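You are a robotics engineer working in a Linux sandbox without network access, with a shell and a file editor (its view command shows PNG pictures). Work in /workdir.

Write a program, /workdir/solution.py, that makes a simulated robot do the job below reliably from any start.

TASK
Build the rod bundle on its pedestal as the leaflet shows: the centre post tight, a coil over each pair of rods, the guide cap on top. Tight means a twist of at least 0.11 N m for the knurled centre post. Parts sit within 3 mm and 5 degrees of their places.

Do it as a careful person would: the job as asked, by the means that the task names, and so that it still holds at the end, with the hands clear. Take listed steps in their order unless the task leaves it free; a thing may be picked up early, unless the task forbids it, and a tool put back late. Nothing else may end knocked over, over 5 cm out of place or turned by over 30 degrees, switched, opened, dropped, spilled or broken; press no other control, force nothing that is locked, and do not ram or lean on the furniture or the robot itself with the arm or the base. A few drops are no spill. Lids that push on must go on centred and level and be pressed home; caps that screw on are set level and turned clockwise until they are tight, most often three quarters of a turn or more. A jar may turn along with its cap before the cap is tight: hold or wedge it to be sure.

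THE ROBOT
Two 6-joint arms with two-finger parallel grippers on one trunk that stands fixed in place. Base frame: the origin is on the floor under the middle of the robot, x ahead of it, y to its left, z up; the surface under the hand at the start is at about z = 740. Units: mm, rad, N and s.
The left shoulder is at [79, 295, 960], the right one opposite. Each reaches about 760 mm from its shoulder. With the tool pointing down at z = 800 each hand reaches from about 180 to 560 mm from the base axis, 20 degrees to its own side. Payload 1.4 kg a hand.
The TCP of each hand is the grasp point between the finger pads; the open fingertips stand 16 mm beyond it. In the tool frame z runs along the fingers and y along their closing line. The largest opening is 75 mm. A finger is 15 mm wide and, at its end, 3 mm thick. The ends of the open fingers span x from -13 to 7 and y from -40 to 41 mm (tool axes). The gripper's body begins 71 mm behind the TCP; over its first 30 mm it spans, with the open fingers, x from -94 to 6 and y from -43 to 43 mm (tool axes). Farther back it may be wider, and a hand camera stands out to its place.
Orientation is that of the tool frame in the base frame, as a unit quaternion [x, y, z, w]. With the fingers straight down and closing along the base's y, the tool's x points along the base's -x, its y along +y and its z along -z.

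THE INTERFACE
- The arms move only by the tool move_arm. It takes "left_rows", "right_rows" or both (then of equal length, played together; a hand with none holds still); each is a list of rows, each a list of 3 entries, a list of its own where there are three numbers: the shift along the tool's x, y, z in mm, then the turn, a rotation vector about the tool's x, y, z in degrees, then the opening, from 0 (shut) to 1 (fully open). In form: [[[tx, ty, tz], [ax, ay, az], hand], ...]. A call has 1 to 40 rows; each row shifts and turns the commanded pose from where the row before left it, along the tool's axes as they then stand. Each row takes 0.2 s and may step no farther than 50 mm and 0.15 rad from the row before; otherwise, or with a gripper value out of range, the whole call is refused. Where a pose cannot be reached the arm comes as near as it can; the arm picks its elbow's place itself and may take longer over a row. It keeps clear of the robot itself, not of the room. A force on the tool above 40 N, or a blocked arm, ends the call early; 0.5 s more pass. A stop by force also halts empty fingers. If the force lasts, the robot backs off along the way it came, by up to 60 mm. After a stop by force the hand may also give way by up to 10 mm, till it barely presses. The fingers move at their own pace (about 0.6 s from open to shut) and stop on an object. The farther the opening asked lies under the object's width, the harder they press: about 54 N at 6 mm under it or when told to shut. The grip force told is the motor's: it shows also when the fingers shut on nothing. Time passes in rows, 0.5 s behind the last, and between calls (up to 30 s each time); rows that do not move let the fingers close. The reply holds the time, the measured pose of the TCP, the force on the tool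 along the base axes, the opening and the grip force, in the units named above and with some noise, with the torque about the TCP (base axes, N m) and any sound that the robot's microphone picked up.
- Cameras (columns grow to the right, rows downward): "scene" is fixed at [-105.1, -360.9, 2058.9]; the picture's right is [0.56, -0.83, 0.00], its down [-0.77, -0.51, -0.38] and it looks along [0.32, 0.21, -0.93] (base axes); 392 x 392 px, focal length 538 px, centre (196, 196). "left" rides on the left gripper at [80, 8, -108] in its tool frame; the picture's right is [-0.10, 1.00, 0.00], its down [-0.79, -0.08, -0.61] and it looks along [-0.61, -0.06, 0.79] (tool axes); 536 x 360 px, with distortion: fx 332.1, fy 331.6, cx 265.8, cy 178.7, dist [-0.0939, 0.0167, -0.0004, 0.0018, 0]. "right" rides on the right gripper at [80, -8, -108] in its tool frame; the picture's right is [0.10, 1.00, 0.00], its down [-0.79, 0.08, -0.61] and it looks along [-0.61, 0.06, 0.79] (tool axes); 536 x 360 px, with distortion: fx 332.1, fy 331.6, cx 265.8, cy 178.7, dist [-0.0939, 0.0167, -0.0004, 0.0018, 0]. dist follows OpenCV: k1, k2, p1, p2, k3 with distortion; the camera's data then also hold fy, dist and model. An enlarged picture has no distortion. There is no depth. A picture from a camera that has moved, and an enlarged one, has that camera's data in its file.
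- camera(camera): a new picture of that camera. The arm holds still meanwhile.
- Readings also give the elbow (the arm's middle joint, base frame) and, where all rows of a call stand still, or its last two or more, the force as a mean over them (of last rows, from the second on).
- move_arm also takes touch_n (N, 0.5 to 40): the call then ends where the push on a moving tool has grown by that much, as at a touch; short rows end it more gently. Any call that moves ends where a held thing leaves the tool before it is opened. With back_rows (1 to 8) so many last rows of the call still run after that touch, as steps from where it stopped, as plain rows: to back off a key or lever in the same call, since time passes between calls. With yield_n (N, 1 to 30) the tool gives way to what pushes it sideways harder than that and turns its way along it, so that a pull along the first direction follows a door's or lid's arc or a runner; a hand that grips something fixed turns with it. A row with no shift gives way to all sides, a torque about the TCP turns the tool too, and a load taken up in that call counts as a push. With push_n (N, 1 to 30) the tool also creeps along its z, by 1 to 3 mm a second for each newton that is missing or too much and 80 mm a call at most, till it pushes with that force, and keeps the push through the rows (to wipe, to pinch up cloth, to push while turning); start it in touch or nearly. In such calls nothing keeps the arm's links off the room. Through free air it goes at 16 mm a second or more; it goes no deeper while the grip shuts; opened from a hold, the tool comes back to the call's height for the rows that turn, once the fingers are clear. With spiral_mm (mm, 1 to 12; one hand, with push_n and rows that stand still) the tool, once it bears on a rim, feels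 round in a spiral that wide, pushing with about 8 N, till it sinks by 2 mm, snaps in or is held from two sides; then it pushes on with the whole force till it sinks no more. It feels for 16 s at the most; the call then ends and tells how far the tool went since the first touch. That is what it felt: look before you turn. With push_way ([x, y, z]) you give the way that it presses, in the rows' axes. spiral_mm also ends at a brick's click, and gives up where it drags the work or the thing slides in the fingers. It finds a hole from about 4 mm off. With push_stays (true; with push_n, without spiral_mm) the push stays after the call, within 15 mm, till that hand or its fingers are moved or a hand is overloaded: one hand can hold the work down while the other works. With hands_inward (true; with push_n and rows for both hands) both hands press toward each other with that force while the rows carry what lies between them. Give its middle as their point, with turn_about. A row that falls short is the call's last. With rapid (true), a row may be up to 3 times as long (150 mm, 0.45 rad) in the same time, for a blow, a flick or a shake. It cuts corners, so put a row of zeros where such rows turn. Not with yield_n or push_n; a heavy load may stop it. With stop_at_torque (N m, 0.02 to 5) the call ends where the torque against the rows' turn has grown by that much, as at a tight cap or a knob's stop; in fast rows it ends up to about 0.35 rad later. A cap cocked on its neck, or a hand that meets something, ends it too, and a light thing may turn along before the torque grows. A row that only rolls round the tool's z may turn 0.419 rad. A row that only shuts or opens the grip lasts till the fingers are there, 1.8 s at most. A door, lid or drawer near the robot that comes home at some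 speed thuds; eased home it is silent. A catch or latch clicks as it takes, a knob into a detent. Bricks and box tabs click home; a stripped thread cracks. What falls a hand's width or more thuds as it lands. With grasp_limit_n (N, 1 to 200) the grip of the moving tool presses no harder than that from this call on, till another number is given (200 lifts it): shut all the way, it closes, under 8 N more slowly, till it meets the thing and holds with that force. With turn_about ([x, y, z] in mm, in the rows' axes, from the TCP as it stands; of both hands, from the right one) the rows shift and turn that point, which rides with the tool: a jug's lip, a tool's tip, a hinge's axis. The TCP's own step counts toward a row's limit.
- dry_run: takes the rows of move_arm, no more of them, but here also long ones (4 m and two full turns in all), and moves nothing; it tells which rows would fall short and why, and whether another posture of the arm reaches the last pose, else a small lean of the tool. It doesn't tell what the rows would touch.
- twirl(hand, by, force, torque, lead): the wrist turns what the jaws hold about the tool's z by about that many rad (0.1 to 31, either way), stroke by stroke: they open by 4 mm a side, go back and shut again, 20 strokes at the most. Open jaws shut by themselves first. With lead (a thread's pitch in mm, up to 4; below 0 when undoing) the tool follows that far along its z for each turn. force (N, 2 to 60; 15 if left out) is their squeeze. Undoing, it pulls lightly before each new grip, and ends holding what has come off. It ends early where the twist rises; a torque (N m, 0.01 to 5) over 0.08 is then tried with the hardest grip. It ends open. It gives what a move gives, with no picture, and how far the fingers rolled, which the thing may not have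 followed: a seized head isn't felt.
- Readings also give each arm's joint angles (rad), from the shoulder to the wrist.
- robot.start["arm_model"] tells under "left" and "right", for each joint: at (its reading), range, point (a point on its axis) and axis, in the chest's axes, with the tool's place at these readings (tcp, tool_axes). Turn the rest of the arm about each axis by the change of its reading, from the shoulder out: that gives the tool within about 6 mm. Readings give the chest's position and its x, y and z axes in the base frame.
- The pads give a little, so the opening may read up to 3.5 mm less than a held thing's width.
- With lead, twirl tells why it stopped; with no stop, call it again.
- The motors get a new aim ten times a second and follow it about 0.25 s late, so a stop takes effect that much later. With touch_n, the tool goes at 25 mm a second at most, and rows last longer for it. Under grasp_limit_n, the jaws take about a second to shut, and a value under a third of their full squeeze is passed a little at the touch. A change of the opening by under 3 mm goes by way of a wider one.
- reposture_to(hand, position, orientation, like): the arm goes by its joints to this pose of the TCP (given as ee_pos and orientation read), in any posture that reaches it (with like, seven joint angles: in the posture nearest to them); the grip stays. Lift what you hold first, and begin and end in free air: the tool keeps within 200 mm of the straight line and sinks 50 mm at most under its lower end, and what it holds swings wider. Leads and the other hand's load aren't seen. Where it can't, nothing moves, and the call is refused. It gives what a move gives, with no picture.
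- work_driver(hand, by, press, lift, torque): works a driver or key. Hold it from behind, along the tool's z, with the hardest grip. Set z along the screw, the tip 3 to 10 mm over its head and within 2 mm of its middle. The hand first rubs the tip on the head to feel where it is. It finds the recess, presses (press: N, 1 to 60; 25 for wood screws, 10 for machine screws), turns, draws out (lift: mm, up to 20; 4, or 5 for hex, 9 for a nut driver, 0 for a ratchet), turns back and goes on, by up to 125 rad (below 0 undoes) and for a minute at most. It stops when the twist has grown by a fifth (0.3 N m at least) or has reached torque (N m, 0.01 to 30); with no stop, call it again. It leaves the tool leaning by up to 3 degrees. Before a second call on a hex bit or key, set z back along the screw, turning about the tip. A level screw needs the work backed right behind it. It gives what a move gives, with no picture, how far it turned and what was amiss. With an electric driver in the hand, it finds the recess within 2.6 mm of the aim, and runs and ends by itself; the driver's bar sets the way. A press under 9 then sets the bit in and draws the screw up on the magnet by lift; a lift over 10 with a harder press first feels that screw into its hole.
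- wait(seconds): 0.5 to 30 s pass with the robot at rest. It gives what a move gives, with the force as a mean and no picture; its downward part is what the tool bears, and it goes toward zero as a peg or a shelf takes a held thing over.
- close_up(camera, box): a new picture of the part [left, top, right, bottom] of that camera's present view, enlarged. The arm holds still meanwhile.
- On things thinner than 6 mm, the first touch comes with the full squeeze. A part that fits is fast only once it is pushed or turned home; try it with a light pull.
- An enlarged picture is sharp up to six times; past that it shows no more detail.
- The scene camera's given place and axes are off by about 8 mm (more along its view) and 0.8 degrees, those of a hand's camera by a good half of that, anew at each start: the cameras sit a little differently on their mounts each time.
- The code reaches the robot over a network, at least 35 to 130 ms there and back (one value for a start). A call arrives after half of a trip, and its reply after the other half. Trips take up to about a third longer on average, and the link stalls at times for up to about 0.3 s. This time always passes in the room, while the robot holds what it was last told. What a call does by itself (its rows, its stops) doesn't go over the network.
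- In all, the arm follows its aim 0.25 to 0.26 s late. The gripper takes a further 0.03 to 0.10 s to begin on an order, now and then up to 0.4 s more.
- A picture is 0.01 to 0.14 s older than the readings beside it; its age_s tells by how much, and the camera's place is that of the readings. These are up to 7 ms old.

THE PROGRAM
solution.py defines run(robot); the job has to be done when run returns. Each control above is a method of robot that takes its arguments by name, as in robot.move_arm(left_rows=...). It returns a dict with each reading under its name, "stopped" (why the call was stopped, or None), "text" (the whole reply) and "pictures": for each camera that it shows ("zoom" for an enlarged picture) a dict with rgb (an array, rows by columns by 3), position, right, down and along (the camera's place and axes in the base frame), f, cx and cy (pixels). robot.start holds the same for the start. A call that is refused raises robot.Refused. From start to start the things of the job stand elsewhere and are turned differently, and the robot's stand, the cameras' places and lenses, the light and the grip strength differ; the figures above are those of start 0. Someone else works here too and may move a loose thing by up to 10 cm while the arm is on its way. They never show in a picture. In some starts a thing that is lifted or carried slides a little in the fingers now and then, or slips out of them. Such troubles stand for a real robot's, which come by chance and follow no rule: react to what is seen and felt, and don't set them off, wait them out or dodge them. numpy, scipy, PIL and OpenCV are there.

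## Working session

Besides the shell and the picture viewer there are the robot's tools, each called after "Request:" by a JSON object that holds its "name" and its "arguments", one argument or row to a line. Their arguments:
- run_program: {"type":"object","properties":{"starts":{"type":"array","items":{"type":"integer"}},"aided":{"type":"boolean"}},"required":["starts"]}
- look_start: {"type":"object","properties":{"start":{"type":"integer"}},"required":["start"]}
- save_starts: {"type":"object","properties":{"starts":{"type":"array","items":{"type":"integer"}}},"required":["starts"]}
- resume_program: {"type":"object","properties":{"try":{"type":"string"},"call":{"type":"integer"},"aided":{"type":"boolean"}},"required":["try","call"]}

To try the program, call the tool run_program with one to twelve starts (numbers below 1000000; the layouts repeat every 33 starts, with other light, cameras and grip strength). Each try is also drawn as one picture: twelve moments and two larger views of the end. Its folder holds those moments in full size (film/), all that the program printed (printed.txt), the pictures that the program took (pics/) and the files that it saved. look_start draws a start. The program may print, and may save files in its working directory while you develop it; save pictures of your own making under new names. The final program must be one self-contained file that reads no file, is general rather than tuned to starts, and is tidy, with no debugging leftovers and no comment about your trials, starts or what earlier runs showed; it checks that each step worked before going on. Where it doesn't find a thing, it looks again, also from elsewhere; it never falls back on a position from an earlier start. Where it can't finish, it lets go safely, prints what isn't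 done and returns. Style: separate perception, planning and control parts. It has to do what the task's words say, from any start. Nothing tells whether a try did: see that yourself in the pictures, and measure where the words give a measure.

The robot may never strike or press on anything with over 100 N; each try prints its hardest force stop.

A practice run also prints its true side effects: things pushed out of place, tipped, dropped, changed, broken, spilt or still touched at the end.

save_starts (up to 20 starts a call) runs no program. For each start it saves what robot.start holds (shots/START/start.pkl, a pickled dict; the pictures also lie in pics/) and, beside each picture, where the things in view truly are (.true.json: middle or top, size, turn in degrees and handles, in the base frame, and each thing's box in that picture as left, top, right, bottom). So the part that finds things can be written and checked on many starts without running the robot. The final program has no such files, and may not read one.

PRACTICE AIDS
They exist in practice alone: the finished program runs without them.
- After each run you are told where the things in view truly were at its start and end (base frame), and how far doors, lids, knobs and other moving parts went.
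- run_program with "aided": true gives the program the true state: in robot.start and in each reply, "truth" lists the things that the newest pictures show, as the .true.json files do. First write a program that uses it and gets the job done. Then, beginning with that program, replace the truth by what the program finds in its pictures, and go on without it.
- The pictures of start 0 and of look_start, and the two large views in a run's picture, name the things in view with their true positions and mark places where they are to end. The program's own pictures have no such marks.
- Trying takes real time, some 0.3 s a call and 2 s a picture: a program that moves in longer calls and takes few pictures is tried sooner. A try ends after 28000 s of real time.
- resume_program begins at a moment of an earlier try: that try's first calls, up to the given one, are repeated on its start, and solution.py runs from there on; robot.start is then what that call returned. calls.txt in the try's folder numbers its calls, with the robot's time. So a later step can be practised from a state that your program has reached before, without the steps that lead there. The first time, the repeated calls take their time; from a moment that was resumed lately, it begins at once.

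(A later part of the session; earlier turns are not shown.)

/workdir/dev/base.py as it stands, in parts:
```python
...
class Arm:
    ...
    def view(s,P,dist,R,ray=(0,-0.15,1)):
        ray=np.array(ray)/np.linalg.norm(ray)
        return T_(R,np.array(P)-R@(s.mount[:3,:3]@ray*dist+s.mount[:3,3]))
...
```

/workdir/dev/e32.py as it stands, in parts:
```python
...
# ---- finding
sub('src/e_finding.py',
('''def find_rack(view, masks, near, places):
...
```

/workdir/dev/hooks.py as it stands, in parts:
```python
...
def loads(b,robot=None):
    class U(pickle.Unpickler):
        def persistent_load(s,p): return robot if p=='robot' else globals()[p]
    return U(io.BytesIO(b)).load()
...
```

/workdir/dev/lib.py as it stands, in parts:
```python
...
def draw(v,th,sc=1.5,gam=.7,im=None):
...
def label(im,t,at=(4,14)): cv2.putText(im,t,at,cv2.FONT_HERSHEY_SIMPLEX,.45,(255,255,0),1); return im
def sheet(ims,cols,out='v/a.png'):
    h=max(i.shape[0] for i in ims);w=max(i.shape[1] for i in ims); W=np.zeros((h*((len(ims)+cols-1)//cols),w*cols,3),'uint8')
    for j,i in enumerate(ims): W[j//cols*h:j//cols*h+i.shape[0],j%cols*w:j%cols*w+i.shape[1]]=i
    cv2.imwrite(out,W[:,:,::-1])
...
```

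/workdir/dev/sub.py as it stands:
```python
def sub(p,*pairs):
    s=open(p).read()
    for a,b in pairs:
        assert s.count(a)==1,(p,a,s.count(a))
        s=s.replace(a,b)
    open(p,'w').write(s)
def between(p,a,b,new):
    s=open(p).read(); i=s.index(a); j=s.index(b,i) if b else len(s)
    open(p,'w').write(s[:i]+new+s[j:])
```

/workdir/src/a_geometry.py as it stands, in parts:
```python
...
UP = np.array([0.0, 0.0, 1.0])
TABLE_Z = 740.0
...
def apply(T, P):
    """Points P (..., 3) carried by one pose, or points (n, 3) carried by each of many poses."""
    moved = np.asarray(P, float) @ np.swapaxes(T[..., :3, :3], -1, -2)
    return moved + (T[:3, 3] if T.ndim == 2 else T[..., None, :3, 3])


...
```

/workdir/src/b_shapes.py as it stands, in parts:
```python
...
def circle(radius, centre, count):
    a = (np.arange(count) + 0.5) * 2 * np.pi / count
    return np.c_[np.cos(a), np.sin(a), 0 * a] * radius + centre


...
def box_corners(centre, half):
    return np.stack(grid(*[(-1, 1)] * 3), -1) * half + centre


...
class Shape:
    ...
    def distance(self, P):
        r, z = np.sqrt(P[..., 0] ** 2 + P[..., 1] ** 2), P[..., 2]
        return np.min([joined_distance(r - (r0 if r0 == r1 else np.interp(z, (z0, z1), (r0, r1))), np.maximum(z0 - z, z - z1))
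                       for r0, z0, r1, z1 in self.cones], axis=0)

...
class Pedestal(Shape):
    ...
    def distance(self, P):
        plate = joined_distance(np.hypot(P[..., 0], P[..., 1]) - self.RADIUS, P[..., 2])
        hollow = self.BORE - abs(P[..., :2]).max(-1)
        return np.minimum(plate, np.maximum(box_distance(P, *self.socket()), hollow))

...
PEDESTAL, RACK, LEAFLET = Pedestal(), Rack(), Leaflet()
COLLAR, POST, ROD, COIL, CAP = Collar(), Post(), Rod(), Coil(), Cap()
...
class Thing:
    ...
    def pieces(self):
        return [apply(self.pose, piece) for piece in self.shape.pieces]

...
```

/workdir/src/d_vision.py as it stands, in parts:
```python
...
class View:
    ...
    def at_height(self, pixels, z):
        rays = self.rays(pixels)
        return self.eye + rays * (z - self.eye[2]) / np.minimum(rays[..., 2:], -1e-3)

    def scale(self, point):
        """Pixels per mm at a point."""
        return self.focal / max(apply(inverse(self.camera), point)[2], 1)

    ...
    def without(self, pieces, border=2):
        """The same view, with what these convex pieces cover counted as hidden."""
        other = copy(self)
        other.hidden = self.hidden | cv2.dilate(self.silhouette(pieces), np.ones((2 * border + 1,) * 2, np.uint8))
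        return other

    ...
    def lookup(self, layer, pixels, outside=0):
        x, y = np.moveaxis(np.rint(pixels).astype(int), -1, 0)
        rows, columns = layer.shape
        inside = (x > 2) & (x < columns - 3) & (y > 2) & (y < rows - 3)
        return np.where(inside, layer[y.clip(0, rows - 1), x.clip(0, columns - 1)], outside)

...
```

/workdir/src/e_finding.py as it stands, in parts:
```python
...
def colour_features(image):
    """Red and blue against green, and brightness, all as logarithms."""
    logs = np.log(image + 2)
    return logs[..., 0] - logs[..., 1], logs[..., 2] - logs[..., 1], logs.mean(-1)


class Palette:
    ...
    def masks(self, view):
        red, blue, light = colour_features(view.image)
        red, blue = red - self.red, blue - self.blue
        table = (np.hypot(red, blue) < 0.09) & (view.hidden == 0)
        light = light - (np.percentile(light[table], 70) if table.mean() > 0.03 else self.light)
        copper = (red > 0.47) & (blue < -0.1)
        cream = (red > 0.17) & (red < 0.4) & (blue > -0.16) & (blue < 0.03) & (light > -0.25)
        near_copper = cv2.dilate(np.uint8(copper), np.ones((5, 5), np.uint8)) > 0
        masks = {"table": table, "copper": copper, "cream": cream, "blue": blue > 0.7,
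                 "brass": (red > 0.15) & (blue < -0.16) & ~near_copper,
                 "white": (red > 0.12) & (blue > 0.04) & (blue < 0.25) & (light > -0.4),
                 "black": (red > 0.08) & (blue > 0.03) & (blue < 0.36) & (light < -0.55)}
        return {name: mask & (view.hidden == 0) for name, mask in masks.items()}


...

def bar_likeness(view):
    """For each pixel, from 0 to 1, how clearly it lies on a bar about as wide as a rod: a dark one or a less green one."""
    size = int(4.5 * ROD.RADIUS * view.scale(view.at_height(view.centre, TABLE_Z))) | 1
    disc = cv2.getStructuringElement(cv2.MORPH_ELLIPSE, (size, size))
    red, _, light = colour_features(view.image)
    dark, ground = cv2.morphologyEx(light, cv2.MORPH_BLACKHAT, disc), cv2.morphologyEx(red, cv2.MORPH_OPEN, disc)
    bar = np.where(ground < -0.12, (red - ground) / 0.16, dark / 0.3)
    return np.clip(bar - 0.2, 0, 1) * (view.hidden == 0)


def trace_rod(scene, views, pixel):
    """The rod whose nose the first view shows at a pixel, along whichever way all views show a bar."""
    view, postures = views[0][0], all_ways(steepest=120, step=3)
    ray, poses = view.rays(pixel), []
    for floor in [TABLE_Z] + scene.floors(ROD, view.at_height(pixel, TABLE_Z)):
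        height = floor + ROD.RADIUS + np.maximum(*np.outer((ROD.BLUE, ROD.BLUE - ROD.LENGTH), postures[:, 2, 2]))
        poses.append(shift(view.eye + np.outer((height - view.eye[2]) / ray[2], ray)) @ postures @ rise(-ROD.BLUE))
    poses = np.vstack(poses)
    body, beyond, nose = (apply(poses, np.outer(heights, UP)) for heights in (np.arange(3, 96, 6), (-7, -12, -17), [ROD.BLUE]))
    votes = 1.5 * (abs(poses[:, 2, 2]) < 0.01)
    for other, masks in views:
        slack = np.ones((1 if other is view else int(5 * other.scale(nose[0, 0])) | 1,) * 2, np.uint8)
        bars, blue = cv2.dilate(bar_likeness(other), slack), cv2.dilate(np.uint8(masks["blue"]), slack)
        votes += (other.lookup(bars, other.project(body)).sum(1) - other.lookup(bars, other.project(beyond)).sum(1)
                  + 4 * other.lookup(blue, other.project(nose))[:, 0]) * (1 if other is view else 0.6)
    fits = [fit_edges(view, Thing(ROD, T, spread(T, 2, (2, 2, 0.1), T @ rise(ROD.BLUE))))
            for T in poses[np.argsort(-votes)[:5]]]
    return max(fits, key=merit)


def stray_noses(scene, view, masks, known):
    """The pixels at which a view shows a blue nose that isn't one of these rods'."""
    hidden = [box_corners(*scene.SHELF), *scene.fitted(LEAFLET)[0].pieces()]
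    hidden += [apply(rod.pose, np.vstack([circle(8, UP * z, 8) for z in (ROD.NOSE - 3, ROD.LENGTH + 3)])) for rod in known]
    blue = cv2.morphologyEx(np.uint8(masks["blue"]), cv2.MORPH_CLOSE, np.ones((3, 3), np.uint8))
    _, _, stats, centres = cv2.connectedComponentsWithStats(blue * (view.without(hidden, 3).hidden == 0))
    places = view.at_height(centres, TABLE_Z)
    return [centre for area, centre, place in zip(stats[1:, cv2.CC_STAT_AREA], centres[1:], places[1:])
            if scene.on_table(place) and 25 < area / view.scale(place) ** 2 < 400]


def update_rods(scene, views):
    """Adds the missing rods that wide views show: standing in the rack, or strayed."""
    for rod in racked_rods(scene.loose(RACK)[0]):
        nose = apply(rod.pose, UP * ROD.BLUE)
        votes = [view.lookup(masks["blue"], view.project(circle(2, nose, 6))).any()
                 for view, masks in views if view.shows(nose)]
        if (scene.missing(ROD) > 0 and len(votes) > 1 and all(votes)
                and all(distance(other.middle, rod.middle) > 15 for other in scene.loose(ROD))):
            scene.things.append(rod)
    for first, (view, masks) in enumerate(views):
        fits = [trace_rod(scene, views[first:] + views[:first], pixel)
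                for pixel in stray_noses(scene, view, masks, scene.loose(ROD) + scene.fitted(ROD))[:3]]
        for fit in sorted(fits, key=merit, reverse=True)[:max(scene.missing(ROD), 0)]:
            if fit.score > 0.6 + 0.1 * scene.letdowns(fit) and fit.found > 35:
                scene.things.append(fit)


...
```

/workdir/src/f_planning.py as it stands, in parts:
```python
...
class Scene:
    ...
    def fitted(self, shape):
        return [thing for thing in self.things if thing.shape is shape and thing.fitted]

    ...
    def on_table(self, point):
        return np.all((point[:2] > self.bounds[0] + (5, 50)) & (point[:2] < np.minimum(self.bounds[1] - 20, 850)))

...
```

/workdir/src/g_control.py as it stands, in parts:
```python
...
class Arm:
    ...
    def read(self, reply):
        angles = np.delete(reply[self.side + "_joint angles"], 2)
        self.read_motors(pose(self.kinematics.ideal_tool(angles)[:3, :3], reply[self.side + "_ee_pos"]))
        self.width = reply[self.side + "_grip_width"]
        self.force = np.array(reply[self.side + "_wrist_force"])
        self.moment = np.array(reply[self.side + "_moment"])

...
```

```bash
cd /workdir && sed -n 341,660p src/h_job.py; cat dev/hooks.py dev/m2.py dev/sub.py
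```

```text
        arm.relax()
        arm.bearing = shape.weight
        arm.straight(rise(LIFT) @ arm.tool)

    def swing_upright(self, arm):
        """Lifts a rod that was taken lying with so light a grip that its own weight swings it down."""
        arm.set_opening(0, grasp_limit_n=self.LIGHT_GRIP)
        arm.anchor()
        arm.straight(rise(SWING) @ arm.tool, 4.0, rest=5)
        arm.set_opening(0, grasp_limit_n=200)
        view = self.among(arm.look(), arm.held)
        arm.held = fit_swung(view, arm.tool, arm.held)
        note("swung", view, arm.load, (arm.tool, arm.held), arm.width)
        self.check_hold(arm, view)

    # ---- fitting a part
    def line_up(self, arm, seat):
        """Looks at the held part and its seat.  Gives the view, the seat as seen, and how far its mouth lies aside."""
        mouth = apply(seat.pose, seat.shape.foot + UP * seat.entry)
        points = np.vstack([*arm.load.pieces(), circle(40, mouth, 12), circle(40, mouth - 30 * UP, 12)])
        view = arm.look((points.min(0) + points.max(0)) / 2, 0.75 * distance(points.min(0), points.max(0)))
        self.check_hold(arm, view)
        base = seat.base and self.see(view, seat.base, 1.5, 0.5)
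        seen = replace(seat, base=base) if base and base.score > 0.5 and base.found > 25 else seat
        leans = []
        for rod in seat.rods:
            upright = seen.pose @ inverse(seat.pose) @ shift(rod.pose[:3, 3])
            fit = fit_edges(self.among(view, rod), Thing(ROD, upright, spread(upright, 0.7, (1.5, 1.5, 0.1))))
            note("tip", self.among(view, rod), fit, fit.top - apply(upright, UP * ROD.LENGTH))
            if fit.score > 0.5 and fit.found > 12:
                leans.append(fit.top - apply(upright, UP * ROD.LENGTH))
        return view, seen, np.mean(leans or [np.zeros(3)], axis=0) * (1, 1, 0)

    def touching_foot(self, arm, view, level):
        """Where the lower end of a rod is that was pressed down at a level; nothing if it has gone into a hole.

        One picture leaves open how far away that end is.  Now its height tells."""
        foot = arm.load.pose[:3, 3]
        if foot[2] < level - 1 and not shows_foot(view, arm.load.pose):
            return None
        if abs(foot[2] - level) < 13:
            touching = view.at_height(view.project(foot), level)
            if abs(foot[2] - level) > 3 and distance(touching, foot) < 25:
                arm.held = replace(arm.held, pose=with_foot_at(arm.held.pose, apply(inverse(arm.tool), touching)))
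                note("grounded", view, arm.load, touching - foot)
            return touching
        return foot

    def enter(self, arm, seat):
        """Pecks with the held part until it sinks into its seat; a look at each miss corrects the aim.

        Gives the seat as it was last seen and the pose of the tool for it, or nothing."""
        before = arm.load
        view, seen, aside = self.line_up(arm, seat)
        aim = shift(aside) @ rise(seat.entry) @ seen.pose @ inverse(arm.held.pose)
        inside, lowest = max(seat.entry - 5, seat.entry / 2, 3), aim[2, 3] - 10
        arm.anchor()
        for peck in range(self.PECKS):
            if distance(arm.load.middle, before.middle) > 5 or angle_between(arm.load.pose[:3, 2], before.pose[:3, 2]) > 4 * DEG:
                break
            arm.peck(aim)
            note("peck", arm.load.pose[:3, 3] - (rise(seat.entry) @ seen.pose)[:3, 3], arm.force)
            if inside < seen.height(arm.load) < inside + 2.5:
                arm.straight(rise(-9.0) @ aim)
                note("more", arm.load.pose[:3, 3] - (rise(seat.entry) @ seen.pose)[:3, 3], arm.force)
            before = arm.load
            if seat.shape is ROD or seen.height(arm.load) >= inside:
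                view, seen, aside = self.line_up(arm, seat)
            mouth, foot = apply(seen.pose, seat.shape.foot + UP * seat.entry) + aside, apply(arm.load.pose, seat.shape.foot)
            touching = self.touching_foot(arm, view, mouth[2]) if seat.shape is ROD else foot
            if seen.height(arm.load) < inside:
                return seen, shift(-aside / 2) @ rise(-seat.entry) @ aim
            stray = 1.1 * np.sqrt(max(peck - 1, 0)) * turn("z", 2.4 * peck)[:3, 0]
            if touching is None or touching[2] > mouth[2] + 2.5:
                aim = rise(max(-4.0, lowest - aim[2, 3])) @ aim
            miss = (foot - mouth if touching is None else touching - mouth - stray) * (1, 1, 0)
            yaw = untwist(inverse(arm.load.pose) @ seen.pose)[5]
            note("miss", miss, yaw / DEG, touching is None)
            aim = shift(-miss) @ turned_about(aim, turn("z", yaw), foot)
        return None, None

    def sink(self, arm, seat, goal, drop):
        """Lowers a part that has entered its seat, down to where it is let go; tells whether it got there."""
        arm.bearing = seat.shape.weight if drop else arm.bearing
        start = max(seat.entry - 8, drop)
        for level in np.linspace(start, drop, int(np.ceil((start - drop) / 35)) + 1)[1:]:
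            arm.straight(rise(level) @ goal, 7.0)
            note("sink", arm.load.pose[:3, 3] - seat.pose[:3, 3], level, arm.force)
            if seat.height(arm.load) > level + 9:
                return False
        if seat.shape is CAP:
            arm.bearing = CAP.weight
            arm.settle(rise(2.0) @ goal, 0.9, PAD, 3)
            arm.straight(rise(-2.5) @ arm.kinematics.tool(arm.wanted))
            note("centred", arm.load.pose[:3, 3] - seat.pose[:3, 3], arm.force)
        return True

    def place(self, arm, seat):
        """Puts the held part into a seat and lets it go."""
        for attempt in range(3):
            held, drop, cost = plan_seating(self.scene, arm, seat)
            if not np.isfinite(cost):
                raise Setback(f"the {seat.shape.name} can't be fitted as it is held")
            arm.held = held
            note("place", seat.shape.name, seat.pose[:3, 3], drop, cost)
            arm.travel(self.scene, arm.kinematics.joints(rise(seat.entry + HOVER) @ seat.pose @ inverse(held.pose)))
            seen, goal = self.enter(arm, seat)
            if seen and self.sink(arm, seen, goal, drop):
                break
            arm.bearing = seat.shape.weight
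            arm.straight(rise(max(seat.entry + HOVER - seat.height(arm.load), 0.0)) @ arm.kinematics.tool(arm.wanted))
        else:
            raise Setback(f"the {seat.shape.name} doesn't go in")
        arm.relax()
        arm.held = None
        arm.set_opening(arm.width + 1 + RELEASE)
        arm.anchor()
        self.presume(seat)
        arm.straight(rise(seat.clear_height(drop) - drop) @ arm.tool)

    def presume(self, seat):
        """Counts a part as being in a seat."""
        seat.part = Thing(seat.shape, seat.pose, spread(seat.pose, 1.0, 1.0), inspected=True,
                          fitted=seat in self.seats[seat.shape])
        self.scene.things.append(seat.part)

    def lay_down(self, arm):
        """Puts the held part on the table in whatever way it sits in the fingers."""
        goal = plan_laying_down(self.scene, arm)
        arm.travel(self.scene, arm.kinematics.joints(rise(LIFT) @ goal))
        arm.anchor()
        arm.straight(goal, 6.0)
        self.last_place, arm.held, arm.bearing = arm.load.middle, None, 0.0
        arm.set_opening(arm.width + 1 + RELEASE)
        arm.straight(rise(LIFT) @ goal)

    def deliver(self, seat):
        """Brings a part to a seat, if need be by way of a resting place; gives the arm that put it there."""
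        for _ in range(4):
            if not any(arm.held for arm in self.arms):
                self.take(*self.choose(seat))
            arm = next(arm for arm in self.arms if arm.held)
            if can_swing(arm.load, apply(inverse(arm.held.pose), PAD)):
                self.swing_upright(arm)
            hold = [Grasp(0.0, arm, inverse(arm.held.pose), arm.width, arm.width)]
            onward = that_seat(self.scene, all_grasps(self.arms, seat.shape), seat)
            way, goal = plan_delivery(self.scene, hold, onward, seat)
            if way.arm is None:
                self.lay_down(arm)
                continue
            self.place(arm, goal)
            if goal is seat:
                return arm
        raise Setback(f"the {seat.shape.name} can't be brought to its place")

    def verify(self, seat, arm=None):
        """Makes sure that a part sits in its seat, first from where the arm that has worked on it stands."""
        seat.doubt()
        if arm and not seat.shape.limits:
            self.confirm(self.aligned(arm.look(seat.part.middle, 190)), seat)
        if self.review([seat], arm):
            self.scene.things.remove(seat.part)
            self.last_place, seat.part = seat.part.middle, None
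            raise Setback(f"the {seat.shape.name} isn't in its place")

    def correct(self, seat):
        """Pushes a part that has come to rest askew or off the middle, until it sits well."""
        extra = 0.0
        for _ in range(4 if seat.shape.limits else 0):
            push, before = plan_correction(self.scene, self.arms, seat, extra), seat.part.pieces()[0]
            if push is None or push.arm is None:
                return
            self.push(push, seat.part)
            self.verify(seat, push.arm)
            extra = extra + 1.2 if distance(seat.part.pieces()[0], before).max() < 1 else 0.0

    def fit(self, seat):
        self.verify(seat, None if seat.part else self.deliver(seat))
        self.correct(seat)

    # ---- tightening the post
    def tighten(self, arm, post):
        """Turns the post by small steps with the hardest grip; tells whether the twist rose to TIGHT."""
        arm.set_opening(0, grasp_limit_n=200)
        arm.relax()
        twists = [0.0]
        while len(twists) < 14 and np.mean(twists[-2:]) < self.TIGHT:
            turned = turned_about(arm.kinematics.tool(arm.wanted), turn("z", -3 * DEG), post.middle)
            arm.follow([arm.kinematics.joints(turned)], rest=2, may_stop=True)
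            twists.append(arm.moment[2])
        note("tighten", np.array(twists) * 100)
        arm.relax()
        arm.set_opening(POST.LOOSE)
        return np.mean(twists[-2:]) >= self.TIGHT

    def screw_down(self, seat):
        """Turns the post, stroke by stroke, until it is tight; gives the arm that did it."""
        post = seat.part
        arm, tools = plan_stroke(self.scene, self.arms, post)
        note("stroke", arm.side, len(tools))
        self.take_over(arm)
        arm.travel(self.scene, arm.kinematics.joints(rise(LIFT) @ tools[0]), POST.LOOSE)
        arm.anchor()
        arm.straight(tools[0])
        start, turns, tight, stroke = seat.place[2, 3], 0.0, False, tools
        while turns < 7 and not tight:
            arm.settle(stroke[0], 2.0, PAD, 2)
            arm.set_opening(0, grasp_limit_n=20)
            if abs(arm.width + 1 - POST.grips[0].width) > 3:
                arm.set_opening(POST.LOOSE)
                raise Setback("the fingers missed the post")
            reply = arm.follow(arm.kinematics.joints(rise(-3.0) @ stroke[2::2]), rest=2, rapid=True, stop_at_torque=0.08,
                               may_stop=True)
            reached = int(np.argmin(angle_between(tools[:, :3, 1], arm.tool[:3, 1])))
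            turns += max(reached, 10) * STROKE_STEP / 360
            note("turn", turns, reply["stopped"] is not None, arm.width, arm.moment * 100)
            seat.place = rise(max(start - turns * POST.LEAD, COLLAR.HUB))
            post.pose, stroke = seat.pose, rise(seat.place[2, 3] - start) @ tools
            arm.relax()
            arm.set_opening(POST.LOOSE)
            arm.anchor()
            arm.follow(arm.kinematics.joints(stroke[:reached + 1:2][::-1]), rapid=True)
            if reply["stopped"] or start - turns * POST.LEAD < COLLAR.HUB - 0.4:
                arm.settle(stroke[0], 1.5, PAD, 2)
                tight = self.tighten(arm, post)
        arm.anchor()
        arm.straight(rise(LIFT) @ arm.tool)
        if not tight:
            raise Setback("the post doesn't get tight")
        seat.place = rise(COLLAR.HUB)
        post.pose = seat.pose
        return arm

    def screw_on(self, seat):
        if seat.part is None:
            seat.place = rise(COLLAR.HUB + POST.THREAD)
        self.fit(seat)
        arm = self.screw_down(seat)
        self.verify(seat, arm)
        self.seats[COLLAR][0].doubt()
        self.review(self.seats[COLLAR], arm)

    # ---- setbacks
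    def recover(self, seat):
        """Finds out whether the hands still hold what they took.  What slipped over its seat may be in it."""
        for arm in self.arms:
            arm.anchor()
            if arm.held is not None:
                arm.follow([], rest=2)
                if not arm.holds:
                    self.last_place, arm.held, arm.bearing = arm.load.middle, None, 0.0
                    if seat and distance(self.last_place[:2], seat.pose[:2, 3]) < 20:
                        self.presume(seat)

    def persist(self, step, *seats):
        """Does a step, for a seat if one is given, and tries it anew after a setback."""
        self.ways, reason = [], None
        for arm in self.arms:
            arm.shunned = []
        for _ in range(self.TRIES):
            try:
                if reason:
                    self.recover(*seats or [None])
                return step(*seats)
            except (Setback, np.linalg.LinAlgError) as setback:
                reason = str(setback)
                print(f"Setback: {reason}")
                for arm in self.arms:
                    arm.shunned.append(arm.goal)
        raise Unfinished(reason)

    def leave(self):
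        """Sets down what a hand still holds, and takes both hands away."""
        for arm in self.arms:
            if arm.holds:
                self.lay_down(arm)
        for arm in sorted(self.arms, key=lambda arm: abs(arm.tool[1, 3])):
            self.park(arm)

    # ---- the leaflet's steps
    def mount(self, shape):
        self.seats[shape] = plan_seats(self.scene, self.arms, shape)
        for seat in self.seats[shape]:
            self.persist(self.screw_on if shape is POST else self.fit, seat)

    def look_over(self):
        """Checks that the parts with a loose fit still sit well, now that all are on."""
        seats = self.seats[COIL] + self.seats[CAP]
        for seat in seats:
            seat.doubt()
        if self.review(seats):
            raise Unfinished("a part isn't seen in its place")
        for seat in seats:
            self.correct(seat)
            note("final", seat.shape.name, seat.offset, seat.skew / DEG)
        if any(np.linalg.norm(seat.offset) > 3 or abs(seat.skew) > 5 * DEG for seat in seats):
            raise Unfinished("a part doesn't sit well")


def run(robot):
    job = Job(robot)
    steps = [("finding the parts", job.persist, job.prepare)]
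    steps += [(f"fitting the {shape.name}" + "s" * (shape.count > 1), job.mount, shape)
              for shape in (COLLAR, POST, ROD, COIL, CAP)]
    steps += [("the last check", job.persist, job.look_over)]
    try:
        while steps:
            _, step, argument = steps[0]
            step(argument)
            steps.pop(0)
        print("The rod bundle is built.")
    except Exception as failure:
        print(f"Stopped: {failure}.  Not done: {', '.join(name for name, *_ in steps)}.")
    try:
        job.persist(job.leave)
    except Unfinished as failure:
        print(f"The hands could not be taken away: {failure}.")

# ---------------- development only
import pickle, time, traceback, sys, io, zlib, base64
np.set_printoptions(precision=2,suppress=True,linewidth=200)
class Tap:
    def __init__(s,robot): s.robot=robot; s.Refused=robot.Refused; s.start=robot.start; s.n=0; s.log=[]; s.truth={}; s.t=0; s.see(robot.start)
    def see(s,r):
        s.t=r.get('t',s.t)
        if 'truth' in r: s.last_truth=r['truth']
    def __getattr__(s,name):
        if name.startswith('_') or name in('last_truth',): raise AttributeError(name)
        def call(**kw):
            s.n+=1; t=time.time(); r=getattr(s.robot,name)(**kw); s.see(r); SPENT[name]=SPENT.get(name,0)+round(time.time()-t,2)
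            r['real']=time.time()-t; s.log.append((name,kw,r))
            if r.get('stopped') or 'short' in r.get('text','') or (name!='close_up' and set(kw)-{'left_rows','right_rows'} and VERBOSE): print(f'   [{s.n}] {name}',{k:v for k,v in kw.items() if 'rows' not in k},'STOP:',r.get('stopped'),'|',' / '.join(l for l in r['text'].split('\n') if not l.startswith(('left_','right_','chest','t:')))[:400])
            return r
        return call
VERBOSE=False; SPENT={}
NOTES=[]
class _P(pickle.Pickler):
    def persistent_id(s,o):
        if isinstance(o,Tap): return 'robot'
        for n in('PEDESTAL','RACK','LEAFLET','COLLAR','POST','ROD','COIL','CAP'):
            if o is globals()[n]: return n
        if isinstance(o,type) and globals().get(o.__name__) is o and o.__module__==Job.__module__: return o.__name__
    def reducer_override(s,o):
        if not isinstance(o,type) and type(o).__module__==Job.__module__ and hasattr(o,'__dict__') and not callable(o):
            d=o.__dict__
            if isinstance(o,View): d=dict(d,image=d['image'].astype(np.float16))
            return (object.__new__,(type(o),),d)
        return NotImplemented
def dumps(o):
    f=io.BytesIO(); _P(f).dump(o); return f.getvalue()
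def loads(b,robot=None):
    class U(pickle.Unpickler):
        def persistent_load(s,p): return robot if p=='robot' else globals()[p]
    return U(io.BytesIO(b)).load()
def _fix(s,d):
    s.__dict__.update(d); s.image=s.image.astype(np.float32)
View.__setstate__=_fix
View.__copy__=lambda s:(lambda o:(o.__dict__.update(s.__dict__),o)[1])(object.__new__(View))
def save(name,o): open(name,'wb').write(dumps(o))
def note(tag,*a):
    out=[]
    for x in a:
        if isinstance(x,View): NOTES.append((tag,ROBOT.n,x,next((y for y in a if isinstance(y,Thing)),None),[y for y in a if isinstance(y,tuple)]))
        elif isinstance(x,tuple): pass
        elif isinstance(x,Thing): out.append(f'{x.shape.name} {x.middle.round(1)} tilt {x.tilt/DEG:.1f} sc {x.score:.2f}/{x.found}')
        elif isinstance(x,Grasp):
            z=x.frame[:3,2]; out.append(f'{x.arm.side} cost {x.cost:.1f} w {x.width:.0f}/{x.opening:.0f} pitch {np.arctan2(np.hypot(z[0],z[1]),-z[2])/DEG*(1 if x.frame[2,0]<=0 else -1):.0f} h {apply(x.frame,PAD)[2]:.0f}')
        elif isinstance(x,np.ndarray) and x.shape==(6,): out.append(str(np.r_[x[:3],x[3:]/DEG].round(1)))
        elif isinstance(x,np.ndarray): out.append(str(x.round(1)))
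        elif isinstance(x,float): out.append(f'{x:.2f}')
        else: out.append(str(x))
    print(f'[{ROBOT.n} {ROBOT.t:.0f}s] {tag}:',' '.join(out))
def finish(robot,t0):
    save('notes.pkl',NOTES); pickle.dump((robot.start,[(n,k,{a:b for a,b in r.items() if a!='pictures'}) for n,k,r in robot.log]),open('log.pkl','wb'))
    print('real',round(time.time()-t0),'sim',robot.t,'calls',robot.n,{k:round(v) for k,v in SPENT.items()})
def begin(robot,resume=None):
    global ROBOT
    ROBOT=robot=Tap(robot)
    if resume:
        robot.n,job=loads(open(resume,'rb').read(),robot)
        return robot,job
    return robot,Job(robot)
def checkpoint(job): save(f'job_{ROBOT.n}.pkl',(ROBOT.n,job)); print('checkpoint',ROBOT.n)
def rest(job,shapes=None):
    for shape in shapes or (COLLAR,POST,ROD,COIL,CAP):
        if shape not in job.seats: job.seats[shape]=plan_seats(job.scene,job.arms,shape)
        for seat in job.seats[shape]:
            if seat.part is None:
                job.persist(job.screw_on if shape is POST else job.fit,seat); checkpoint(job)
    job.persist(job.look_over)
    job.persist(job.leave)
    print('BUILT')
def run(robot):
    t0=time.time(); robot,job=begin(robot)
    try:
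        job.persist(job.prepare); checkpoint(job)
        for t in job.scene.things:
            if t.shape is not ROD: note('stock',t)
        rest(job)
    except Exception: traceback.print_exc(file=sys.stdout)
    finish(robot,t0)
def sub(p,*pairs):
    s=open(p).read()
    for a,b in pairs:
        assert s.count(a)==1,(p,a,s.count(a))
        s=s.replace(a,b)
    open(p,'w').write(s)
def between(p,a,b,new):
    s=open(p).read(); i=s.index(a); j=s.index(b,i) if b else len(s)
    open(p,'w').write(s[:i]+new+s[j:])
```

```bash
cd /workdir && cat dev/lib.py dev/p9.py dev/p10.py dev/show.py dev/tr.py dev/r3.py; ls runs | tail -12; ls dev
```

```text
import glob,pickle,sys,time,os,json
for _f in sorted(glob.glob('/workdir/src/*.py')): exec(compile(open(_f).read(),_f,'exec'))
np.set_printoptions(precision=2,suppress=True,linewidth=220)
def draw(v,th,sc=1.5,gam=.7,im=None):
    if im is None:
        im=cv2.resize((255*(np.clip(v.image,0,255)/255.)**gam).astype('uint8'),None,fx=sc,fy=sc,interpolation=cv2.INTER_CUBIC)
        cs,_=cv2.findContours(cv2.resize(v.hidden,None,fx=sc,fy=sc,interpolation=cv2.INTER_NEAREST),cv2.RETR_LIST,cv2.CHAIN_APPROX_NONE); cv2.drawContours(im,cs,-1,(90,90,255),1)
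    if th is None: return im
    E=visible_edges(v,th.shape,th.pose)
    if len(E)==0: return im
    q,n,w=match_edges(v,th.pose,E,3); p=v.project(apply(th.pose,E[:,:3])); e=((q-p)*n).sum(1)
    for p,e,w in zip(p,e,w): cv2.circle(im,tuple(int(x) for x in (p+.5)*sc),1,(0,255,0) if abs(e)<1.2 and w>.3 else (255,0,0),-1)
    return im
def label(im,t,at=(4,14)): cv2.putText(im,t,at,cv2.FONT_HERSHEY_SIMPLEX,.45,(255,255,0),1); return im
def sheet(ims,cols,out='v/a.png'):
    h=max(i.shape[0] for i in ims);w=max(i.shape[1] for i in ims); W=np.zeros((h*((len(ims)+cols-1)//cols),w*cols,3),'uint8')
    for j,i in enumerate(ims): W[j//cols*h:j//cols*h+i.shape[0],j%cols*w:j%cols*w+i.shape[1]]=i
    cv2.imwrite(out,W[:,:,::-1])
def learn(make,p,data,rounds=4,fixed=(),sig=1.):
    """make(p,D)->shape; data: dicts v,th(prior). shared dimensions"""
    names=list(p)
    for rnd in range(rounds):
        H=np.diag([1e9 if n in fixed else sig**-2 for n in names]);b=np.zeros(len(p))
        for D in data:
            v=D['v']; M=make(p,D); th=fit_edges(v,Thing(M,D['th'].pose,D['cov'])); D['th']=th; T=th.pose; c=apply(inverse(T),v.eye)
            E0=M.edges(c); Ev=visible_edges(v,M,T)
            if len(Ev)<12: continue
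            vis=(abs(E0[:,None,:3]-Ev[None,:,:3]).sum(2)<1e-9).any(1)
            q,n,w=match_edges(v,T,E0[vis],5 if rnd<rounds-2 else 3)
            res=lambda T,E:((q-v.project(apply(T,E[vis][:,:3])))*n).sum(1)
            e=res(T,E0); Es=[make({**p,k:p[k]+1e-4},D).edges(c) for k in names]
            if any(len(E)!=len(E0) for E in Es): continue
            Jp=np.array([(res(T,E)-e)/1e-4 for E in Es]).T; Jt=np.array([(res(T@twist(1e-5*x),E0)-e)/1e-5 for x in np.eye(6)]).T
            W=np.sqrt(w/(1+(e/(3 if rnd<rounds-2 else 1.2))**2)**2); Jp*=W[:,None];Jt*=W[:,None];e=e*W
            K=np.linalg.solve(Jt.T@Jt+np.linalg.inv(D['cov']),Jt.T@Jp); H+=Jp.T@Jp-Jp.T@Jt@K; b-=Jp.T@e-K.T@(Jt.T@e)
        p={k:p[k]+x for k,x in zip(names,np.linalg.solve(H,b))}
    print({k:round(float(x),2) for k,x in p.items()},'score',np.mean([D['th'].score for D in data]).round(3)); return p
def sub(cls):
    def make(p,D=None):
        s=cls.__new__(cls); s.__dict__.update(p); s.__init__(); return s
    return make
def reading_pose(r,side): return pose(Rotation.from_quat(r[side+'_orientation']).as_matrix(),r[side+'_ee_pos'])
exec(open('/workdir/dev/hooks.py').read())
exec(open('/workdir/dev/lib.py').read())
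def note(*a): pass
n,job=loads(open('runs/027_start58/job_385.pkl','rb').read()); sc=job.scene
sc.things=[t for t in sc.things if t.fitted or t.shape is not ROD]
N=loads(open('runs/027_start58/notes.pkl','rb').read())
start,log=pickle.load(open('runs/027_start58/log.pkl','rb'))
def truth(n):
    return [t['centre'] for t in log[n-1][2]['truth'] if 'tipped' in t['name'] and t['centre'][2]<800]
pal=job.arms[0].palette
S=[(n,v) for tag,n,v,*_ in N if tag=='search' and n>215]
ims=[]
for (n0,a),(n1,b) in zip(S,S[1:]):
    if n1-n0>4: continue
    views=[(v,pal.masks(v)) for v in (b,a)]
    t=time.time(); px=stray_noses(sc,*views[0],sc.fitted(ROD))
    if n1<380: px=[p for p in px if b.at_height(p,744)[0]>640 and abs(b.at_height(p,744)[1]-50)<40]
    for p in px[:3]:
        f=trace_rod(sc,views,p); print(n1,truth(n1),f.middle-(8.5,0,0),round(f.tilt/DEG),round(f.score,2),f.found,round(time.time()-t,1))
        if n1>380: ims+=[label(draw(b,f,1.),str(n1)),np.uint8(np.dstack([bar_likeness(b)]*3)*255)]
    if not px: print(n1,truth(n1),'none')
sheet(ims[:12],3)
exec(open('/workdir/dev/lib.py').read())
n,job=loads(open('runs/027_start58/job_385.pkl','rb').read()); sc=job.scene
N=loads(open('runs/027_start58/notes.pkl','rb').read())
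pal=job.arms[0].palette
ims=[]
for tag,n,v,*_ in N:
    if tag=='search' and n in (219,221,223,440,454,456,474,482,484):
        im=draw(v,None,1.); m=pal.masks(v)['blue']; im[m]=(255,0,255); ims.append(label(im,str(n)))
sheet(ims,3)
exec(open('/workdir/dev/lib.py').read())
N=loads(open(sys.argv[1]+'/notes.pkl','rb').read())
if len(sys.argv)>2:
    lo,hi=map(int,sys.argv[2].split('-')); N=[n for n in N if lo<=n[1]<=hi]
if len(sys.argv)>3: N=[n for n in N if n[0] in sys.argv[3].split(',')]
sheet([label(draw(v,th,1.),f'{n} {tag} {th.score if th else 0:.2f}') for tag,n,v,th,*_ in N[:12]],3)
import pickle,sys,numpy as np
start,log=pickle.load(open(sys.argv[1]+'/log.pkl','rb')); name=sys.argv[2]; off=int(sys.argv[3]) if len(sys.argv)>3 else 0
for i,(n,k,r) in enumerate(log):
    if 'truth' in r:
        T=r['truth']
        if isinstance(T,dict): T=[t for v in T.values() for t in (v['things'] if isinstance(v,dict) else v)]
        out=[f"{np.round(t['centre'],1)} y{t['yaw']} t{t.get('tilt')}" for t in T if name in t['name']]
        if out: print(off+i+1,round(r.get('t',0)),' | '.join(out))
def upgrade(job):
    job.scene.gone=[]; job.ways=[]
    job.seats={COLLAR:[job.collar_seat],ROD:job.rods,COIL:job.coils}
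    for s in job.coils:
        if s.part: s.part.fitted=True
def run(robot):
    t0=time.time(); robot,job=begin(robot,'/workdir/runs/022_start29/job_321.pkl'); upgrade(job)
    try:
        for seat in job.coils[1:]: job.persist(job.fit,seat); checkpoint(job)
        job.mount(CAP); checkpoint(job)
        job.persist(job.look_over)
        job.persist(job.leave)
    except Exception: traceback.print_exc(file=sys.stdout)
    finish(robot,t0)
018_start29
019_start29
020_start29
021_start29
022_start29
023_start29
024_start29
025_start0
026_start18
026_start25
027_start51
027_start58
a1.py
a2.py
b1.py
base.py
c1.py
c2.py
c3.py
c4.py
cal.pkl
cal2.pkl
e2.py
e3.py
e30.py
e31.py
e32.py
e4.py
e5.py
e6.py
fit.py
g1.py
g2.py
g3.py
g4.py
g5.py
h1.py
h2.py
h3.py
h4.py
h5.py
hooks.py
k0.py
k1.py
k2.py
k3.py
k4.py
kin.py
lib.py
m1.py
m2.py
m3.py
m4.py
p1.py
p10.py
p2.py
p3.py
p4.py
p5.py
p6.py
p7.py
p8.py
p9.py
r1.py
r2.py
r3.py
s1.py
show.py
sub.py
t1.py
t10.py
t2.py
t3.py
t4.py
t5.py
t6.py
t7.py
t8.py
t9.py
tr.py
world.py
```

```bash
cd /workdir && cat > dev/p11.py <<'E'
exec(open('/workdir/dev/lib.py').read())
n,job=loads(open('runs/027_start58/job_385.pkl','rb').read()); sc=job.scene
N=loads(open('runs/027_start58/notes.pkl','rb').read())
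pal=job.arms[0].palette
ims=[]
for tag,n,v,*_ in N:
    if tag=='search' and n in (219,221,223,440,454,456):
        red,blue,light=colour_features(v.image); blue=blue-pal.blue
        size=int(20*v.scale(v.at_height(v.centre,TABLE_Z)))|1
        top=cv2.morphologyEx(blue,cv2.MORPH_TOPHAT,cv2.getStructuringElement(cv2.MORPH_ELLIPSE,(size,size)))
        im=draw(v,None,1.); ims.append(label(im.copy(),str(n)))
        im=np.uint8(np.clip(np.dstack([blue]*3)*250,0,255))
        im[(blue>0.4)&(top>0.25)&(v.hidden==0)]=(255,0,255); ims.append(im)
sheet(ims,4)
E
python dev/p11.py
```

```text
(no output)
```

View /workdir/v/a.png

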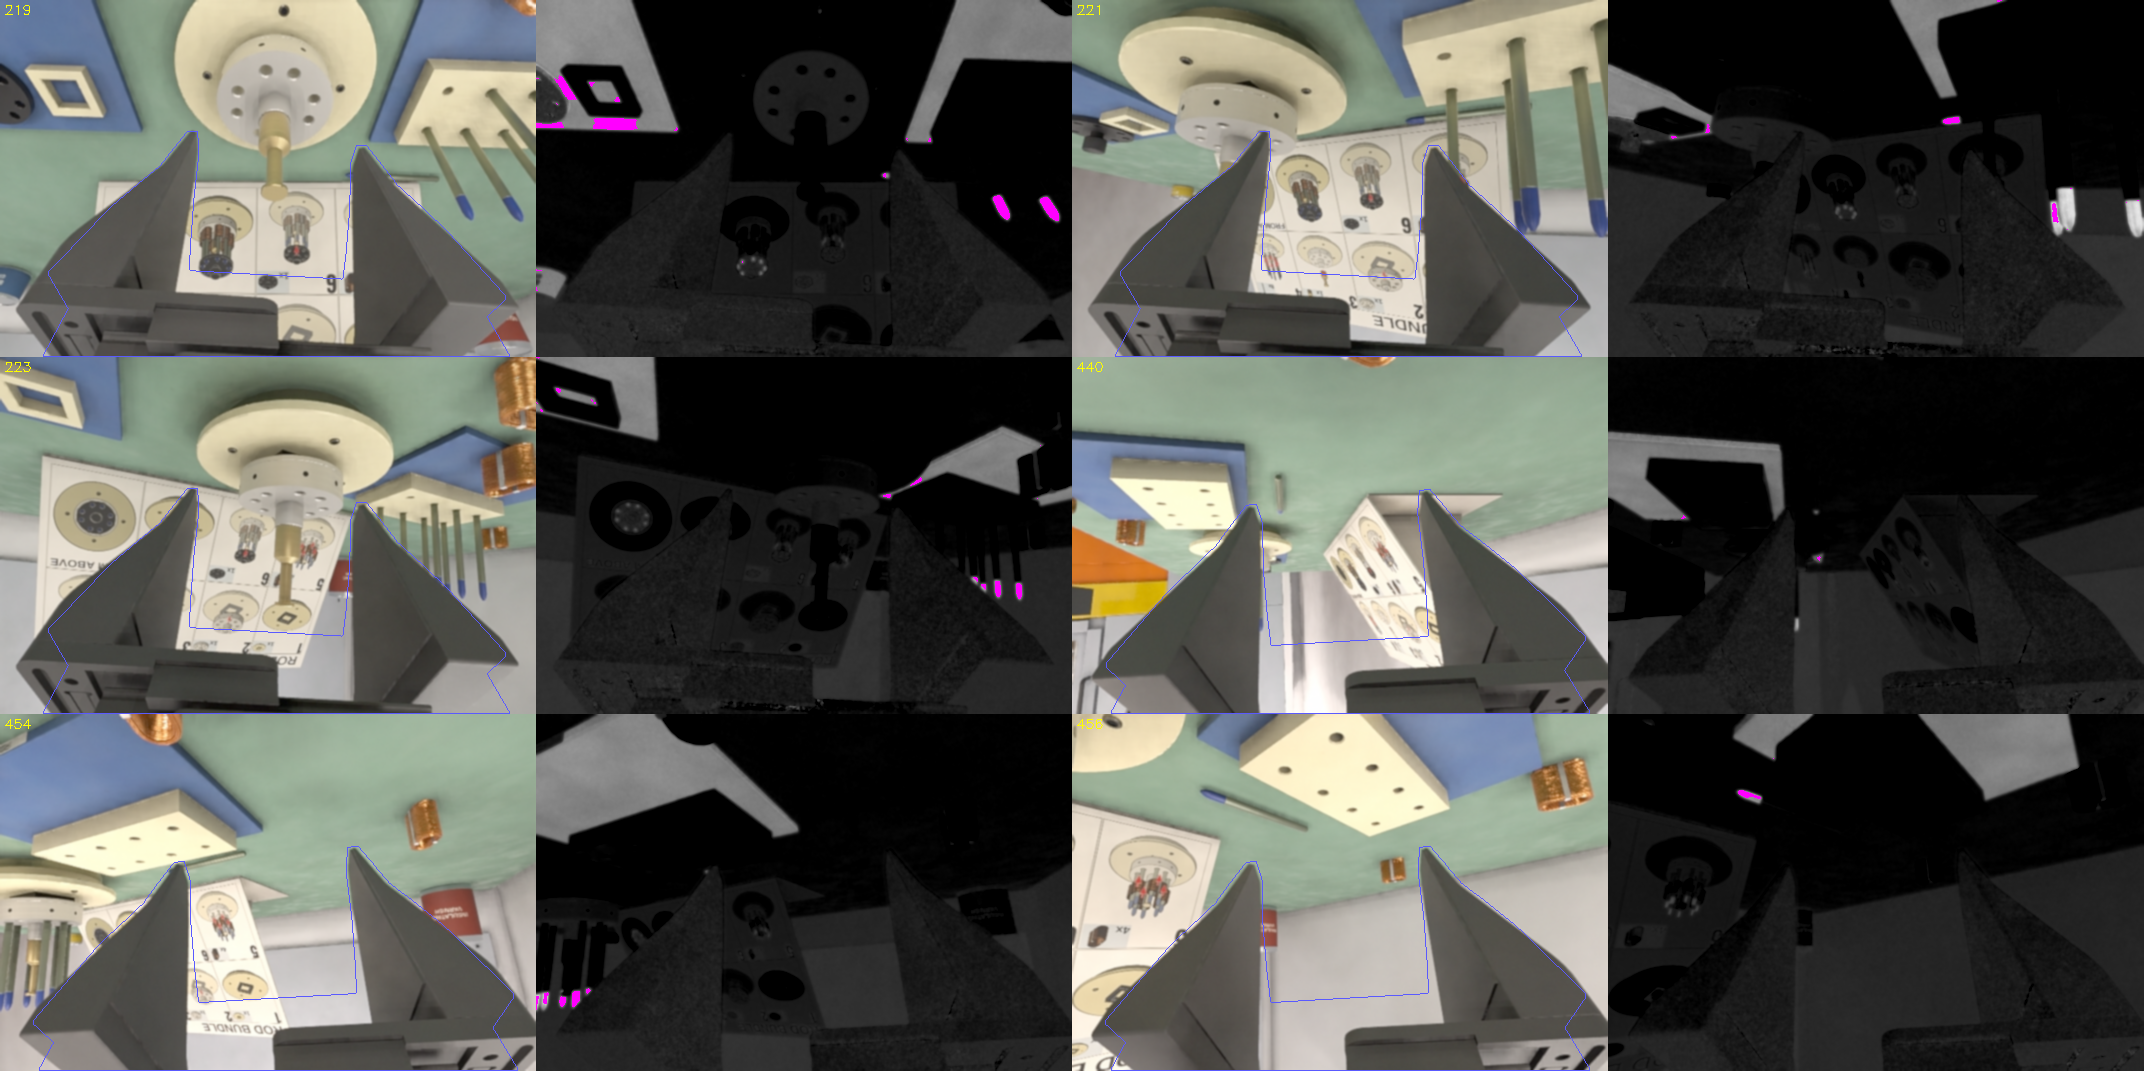

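```bash
cd /workdir && cp -r src src_old6 && cat > dev/e33.py <<'E'
exec(open('dev/sub.py').read())
p='src/e_finding.py'
sub(p,('"cream": cream, "blue": blue > 0.7,','"cream": cream, "blue": blue > 0.7, "bluish": blue > 0.38,'),
 ('cv2.dilate(np.uint8(masks["blue"]), slack)','cv2.dilate(np.uint8(masks["bluish"]), slack)'),
 ('bar = np.where(ground < -0.12, (red - ground) / 0.16, dark / 0.3)','bar = np.where(ground < np.median(red[masks["table"]]) + 0.14, (red - ground) / 0.16, dark / 0.3)'),
 ('def bar_likeness(view):','def bar_likeness(view, masks):'),
 ('bar_likeness(other), slack','bar_likeness(other, masks), slack'))
sub(p,('''    bar = np.where(ground < np.median(red[masks["table"]]) + 0.14, (red - ground) / 0.16, dark / 0.3)''',
'''    green = np.median(red[masks["table"]]) if masks["table"].any() else -0.26
    bar = np.where(ground < green + 0.14, (red - ground) / 0.16, dark / 0.3)'''))
between(p,'def stray_noses','def update_rods','''def stray_noses(scene, view, masks, known):
    """The pixels at which a view shows what may be a blue nose, other than these rods'; the bluest first."""
    hidden = [box_corners(*scene.SHELF), *scene.fitted(LEAFLET)[0].pieces()]
    hidden += [apply(rod.pose, np.vstack([circle(8, UP * z, 8) for z in (ROD.NOSE - 3, ROD.LENGTH + 3)])) for rod in known]
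    free, blueness, noses = view.without(hidden, 3).hidden == 0, colour_features(view.image)[1], []
    for colour in ("bluish", "blue"):
        mask = cv2.morphologyEx(np.uint8(masks[colour]), cv2.MORPH_CLOSE, np.ones((3, 3), np.uint8))
        _, labels, stats, centres = cv2.connectedComponentsWithStats(mask)
        for label, (area, centre) in enumerate(zip(stats[:, cv2.CC_STAT_AREA], centres)):
            place = view.at_height(centre, TABLE_Z)
            if (label and scene.on_table(place) and 20 < area / view.scale(place) ** 2 < 400 and view.lookup(free, centre)
                    and all(distance(centre, other) > 12 * view.scale(place) for _, other in noses)):
                noses.append((np.percentile(blueness[labels == label], 80), centre))
    return [centre for _, centre in sorted(noses, key=lambda nose: -nose[0])]


''')
E
python dev/e33.py && sed -i 's/bar_likeness(b)/bar_likeness(*views[0])/' dev/p9.py && python dev/p9.py
```

```text
221 [[666.0, 106.0, 744.0]] none
223 [[666.0, 106.0, 744.0]] none
225 [[666.0, 106.0, 744.0]] none
227 [[666.0, 106.0, 744.0]] none
229 [[666.0, 106.0, 744.0]] none
231 [[666.0, 106.0, 744.0]] none
233 [[666.0, 106.0, 744.0]] none
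236 [[666.0, 106.0, 744.0]] none
295 [[666.0, 106.0, 744.0]] [666.87 105.34 743.6 ] 85 0.88 86 0.1
404 [[642.0, 78.0, 744.0]] [642.41  78.21 744.68] 93 0.93 88 0.1
422 [[602.0, 114.0, 744.0]] [604.77 115.69 741.82] 89 0.81 83 0.1
440 [[576.0, 127.0, 744.0]] [ 607.52 -270.    758.09] 103 0.6 35 0.1
454 [[597.0, 136.0, 744.0]] none
456 [[597.0, 136.0, 744.0]] [597.39 136.51 742.89] 89 0.91 86 0.1
474 [[615.0, 143.0, 744.0]] [617.85 140.14 743.93] 93 0.88 74 0.1
474 [[615.0, 143.0, 744.0]] [398.1    6.99 747.61] 95 0.67 37 0.2
474 [[615.0, 143.0, 744.0]] [ 563.17 -112.77  768.08] 72 0.73 37 0.3
482 [[615.0, 143.0, 744.0]] none
484 [[615.0, 143.0, 744.0]] [616.05 144.74 744.61] 94 0.95 98 0.1
```

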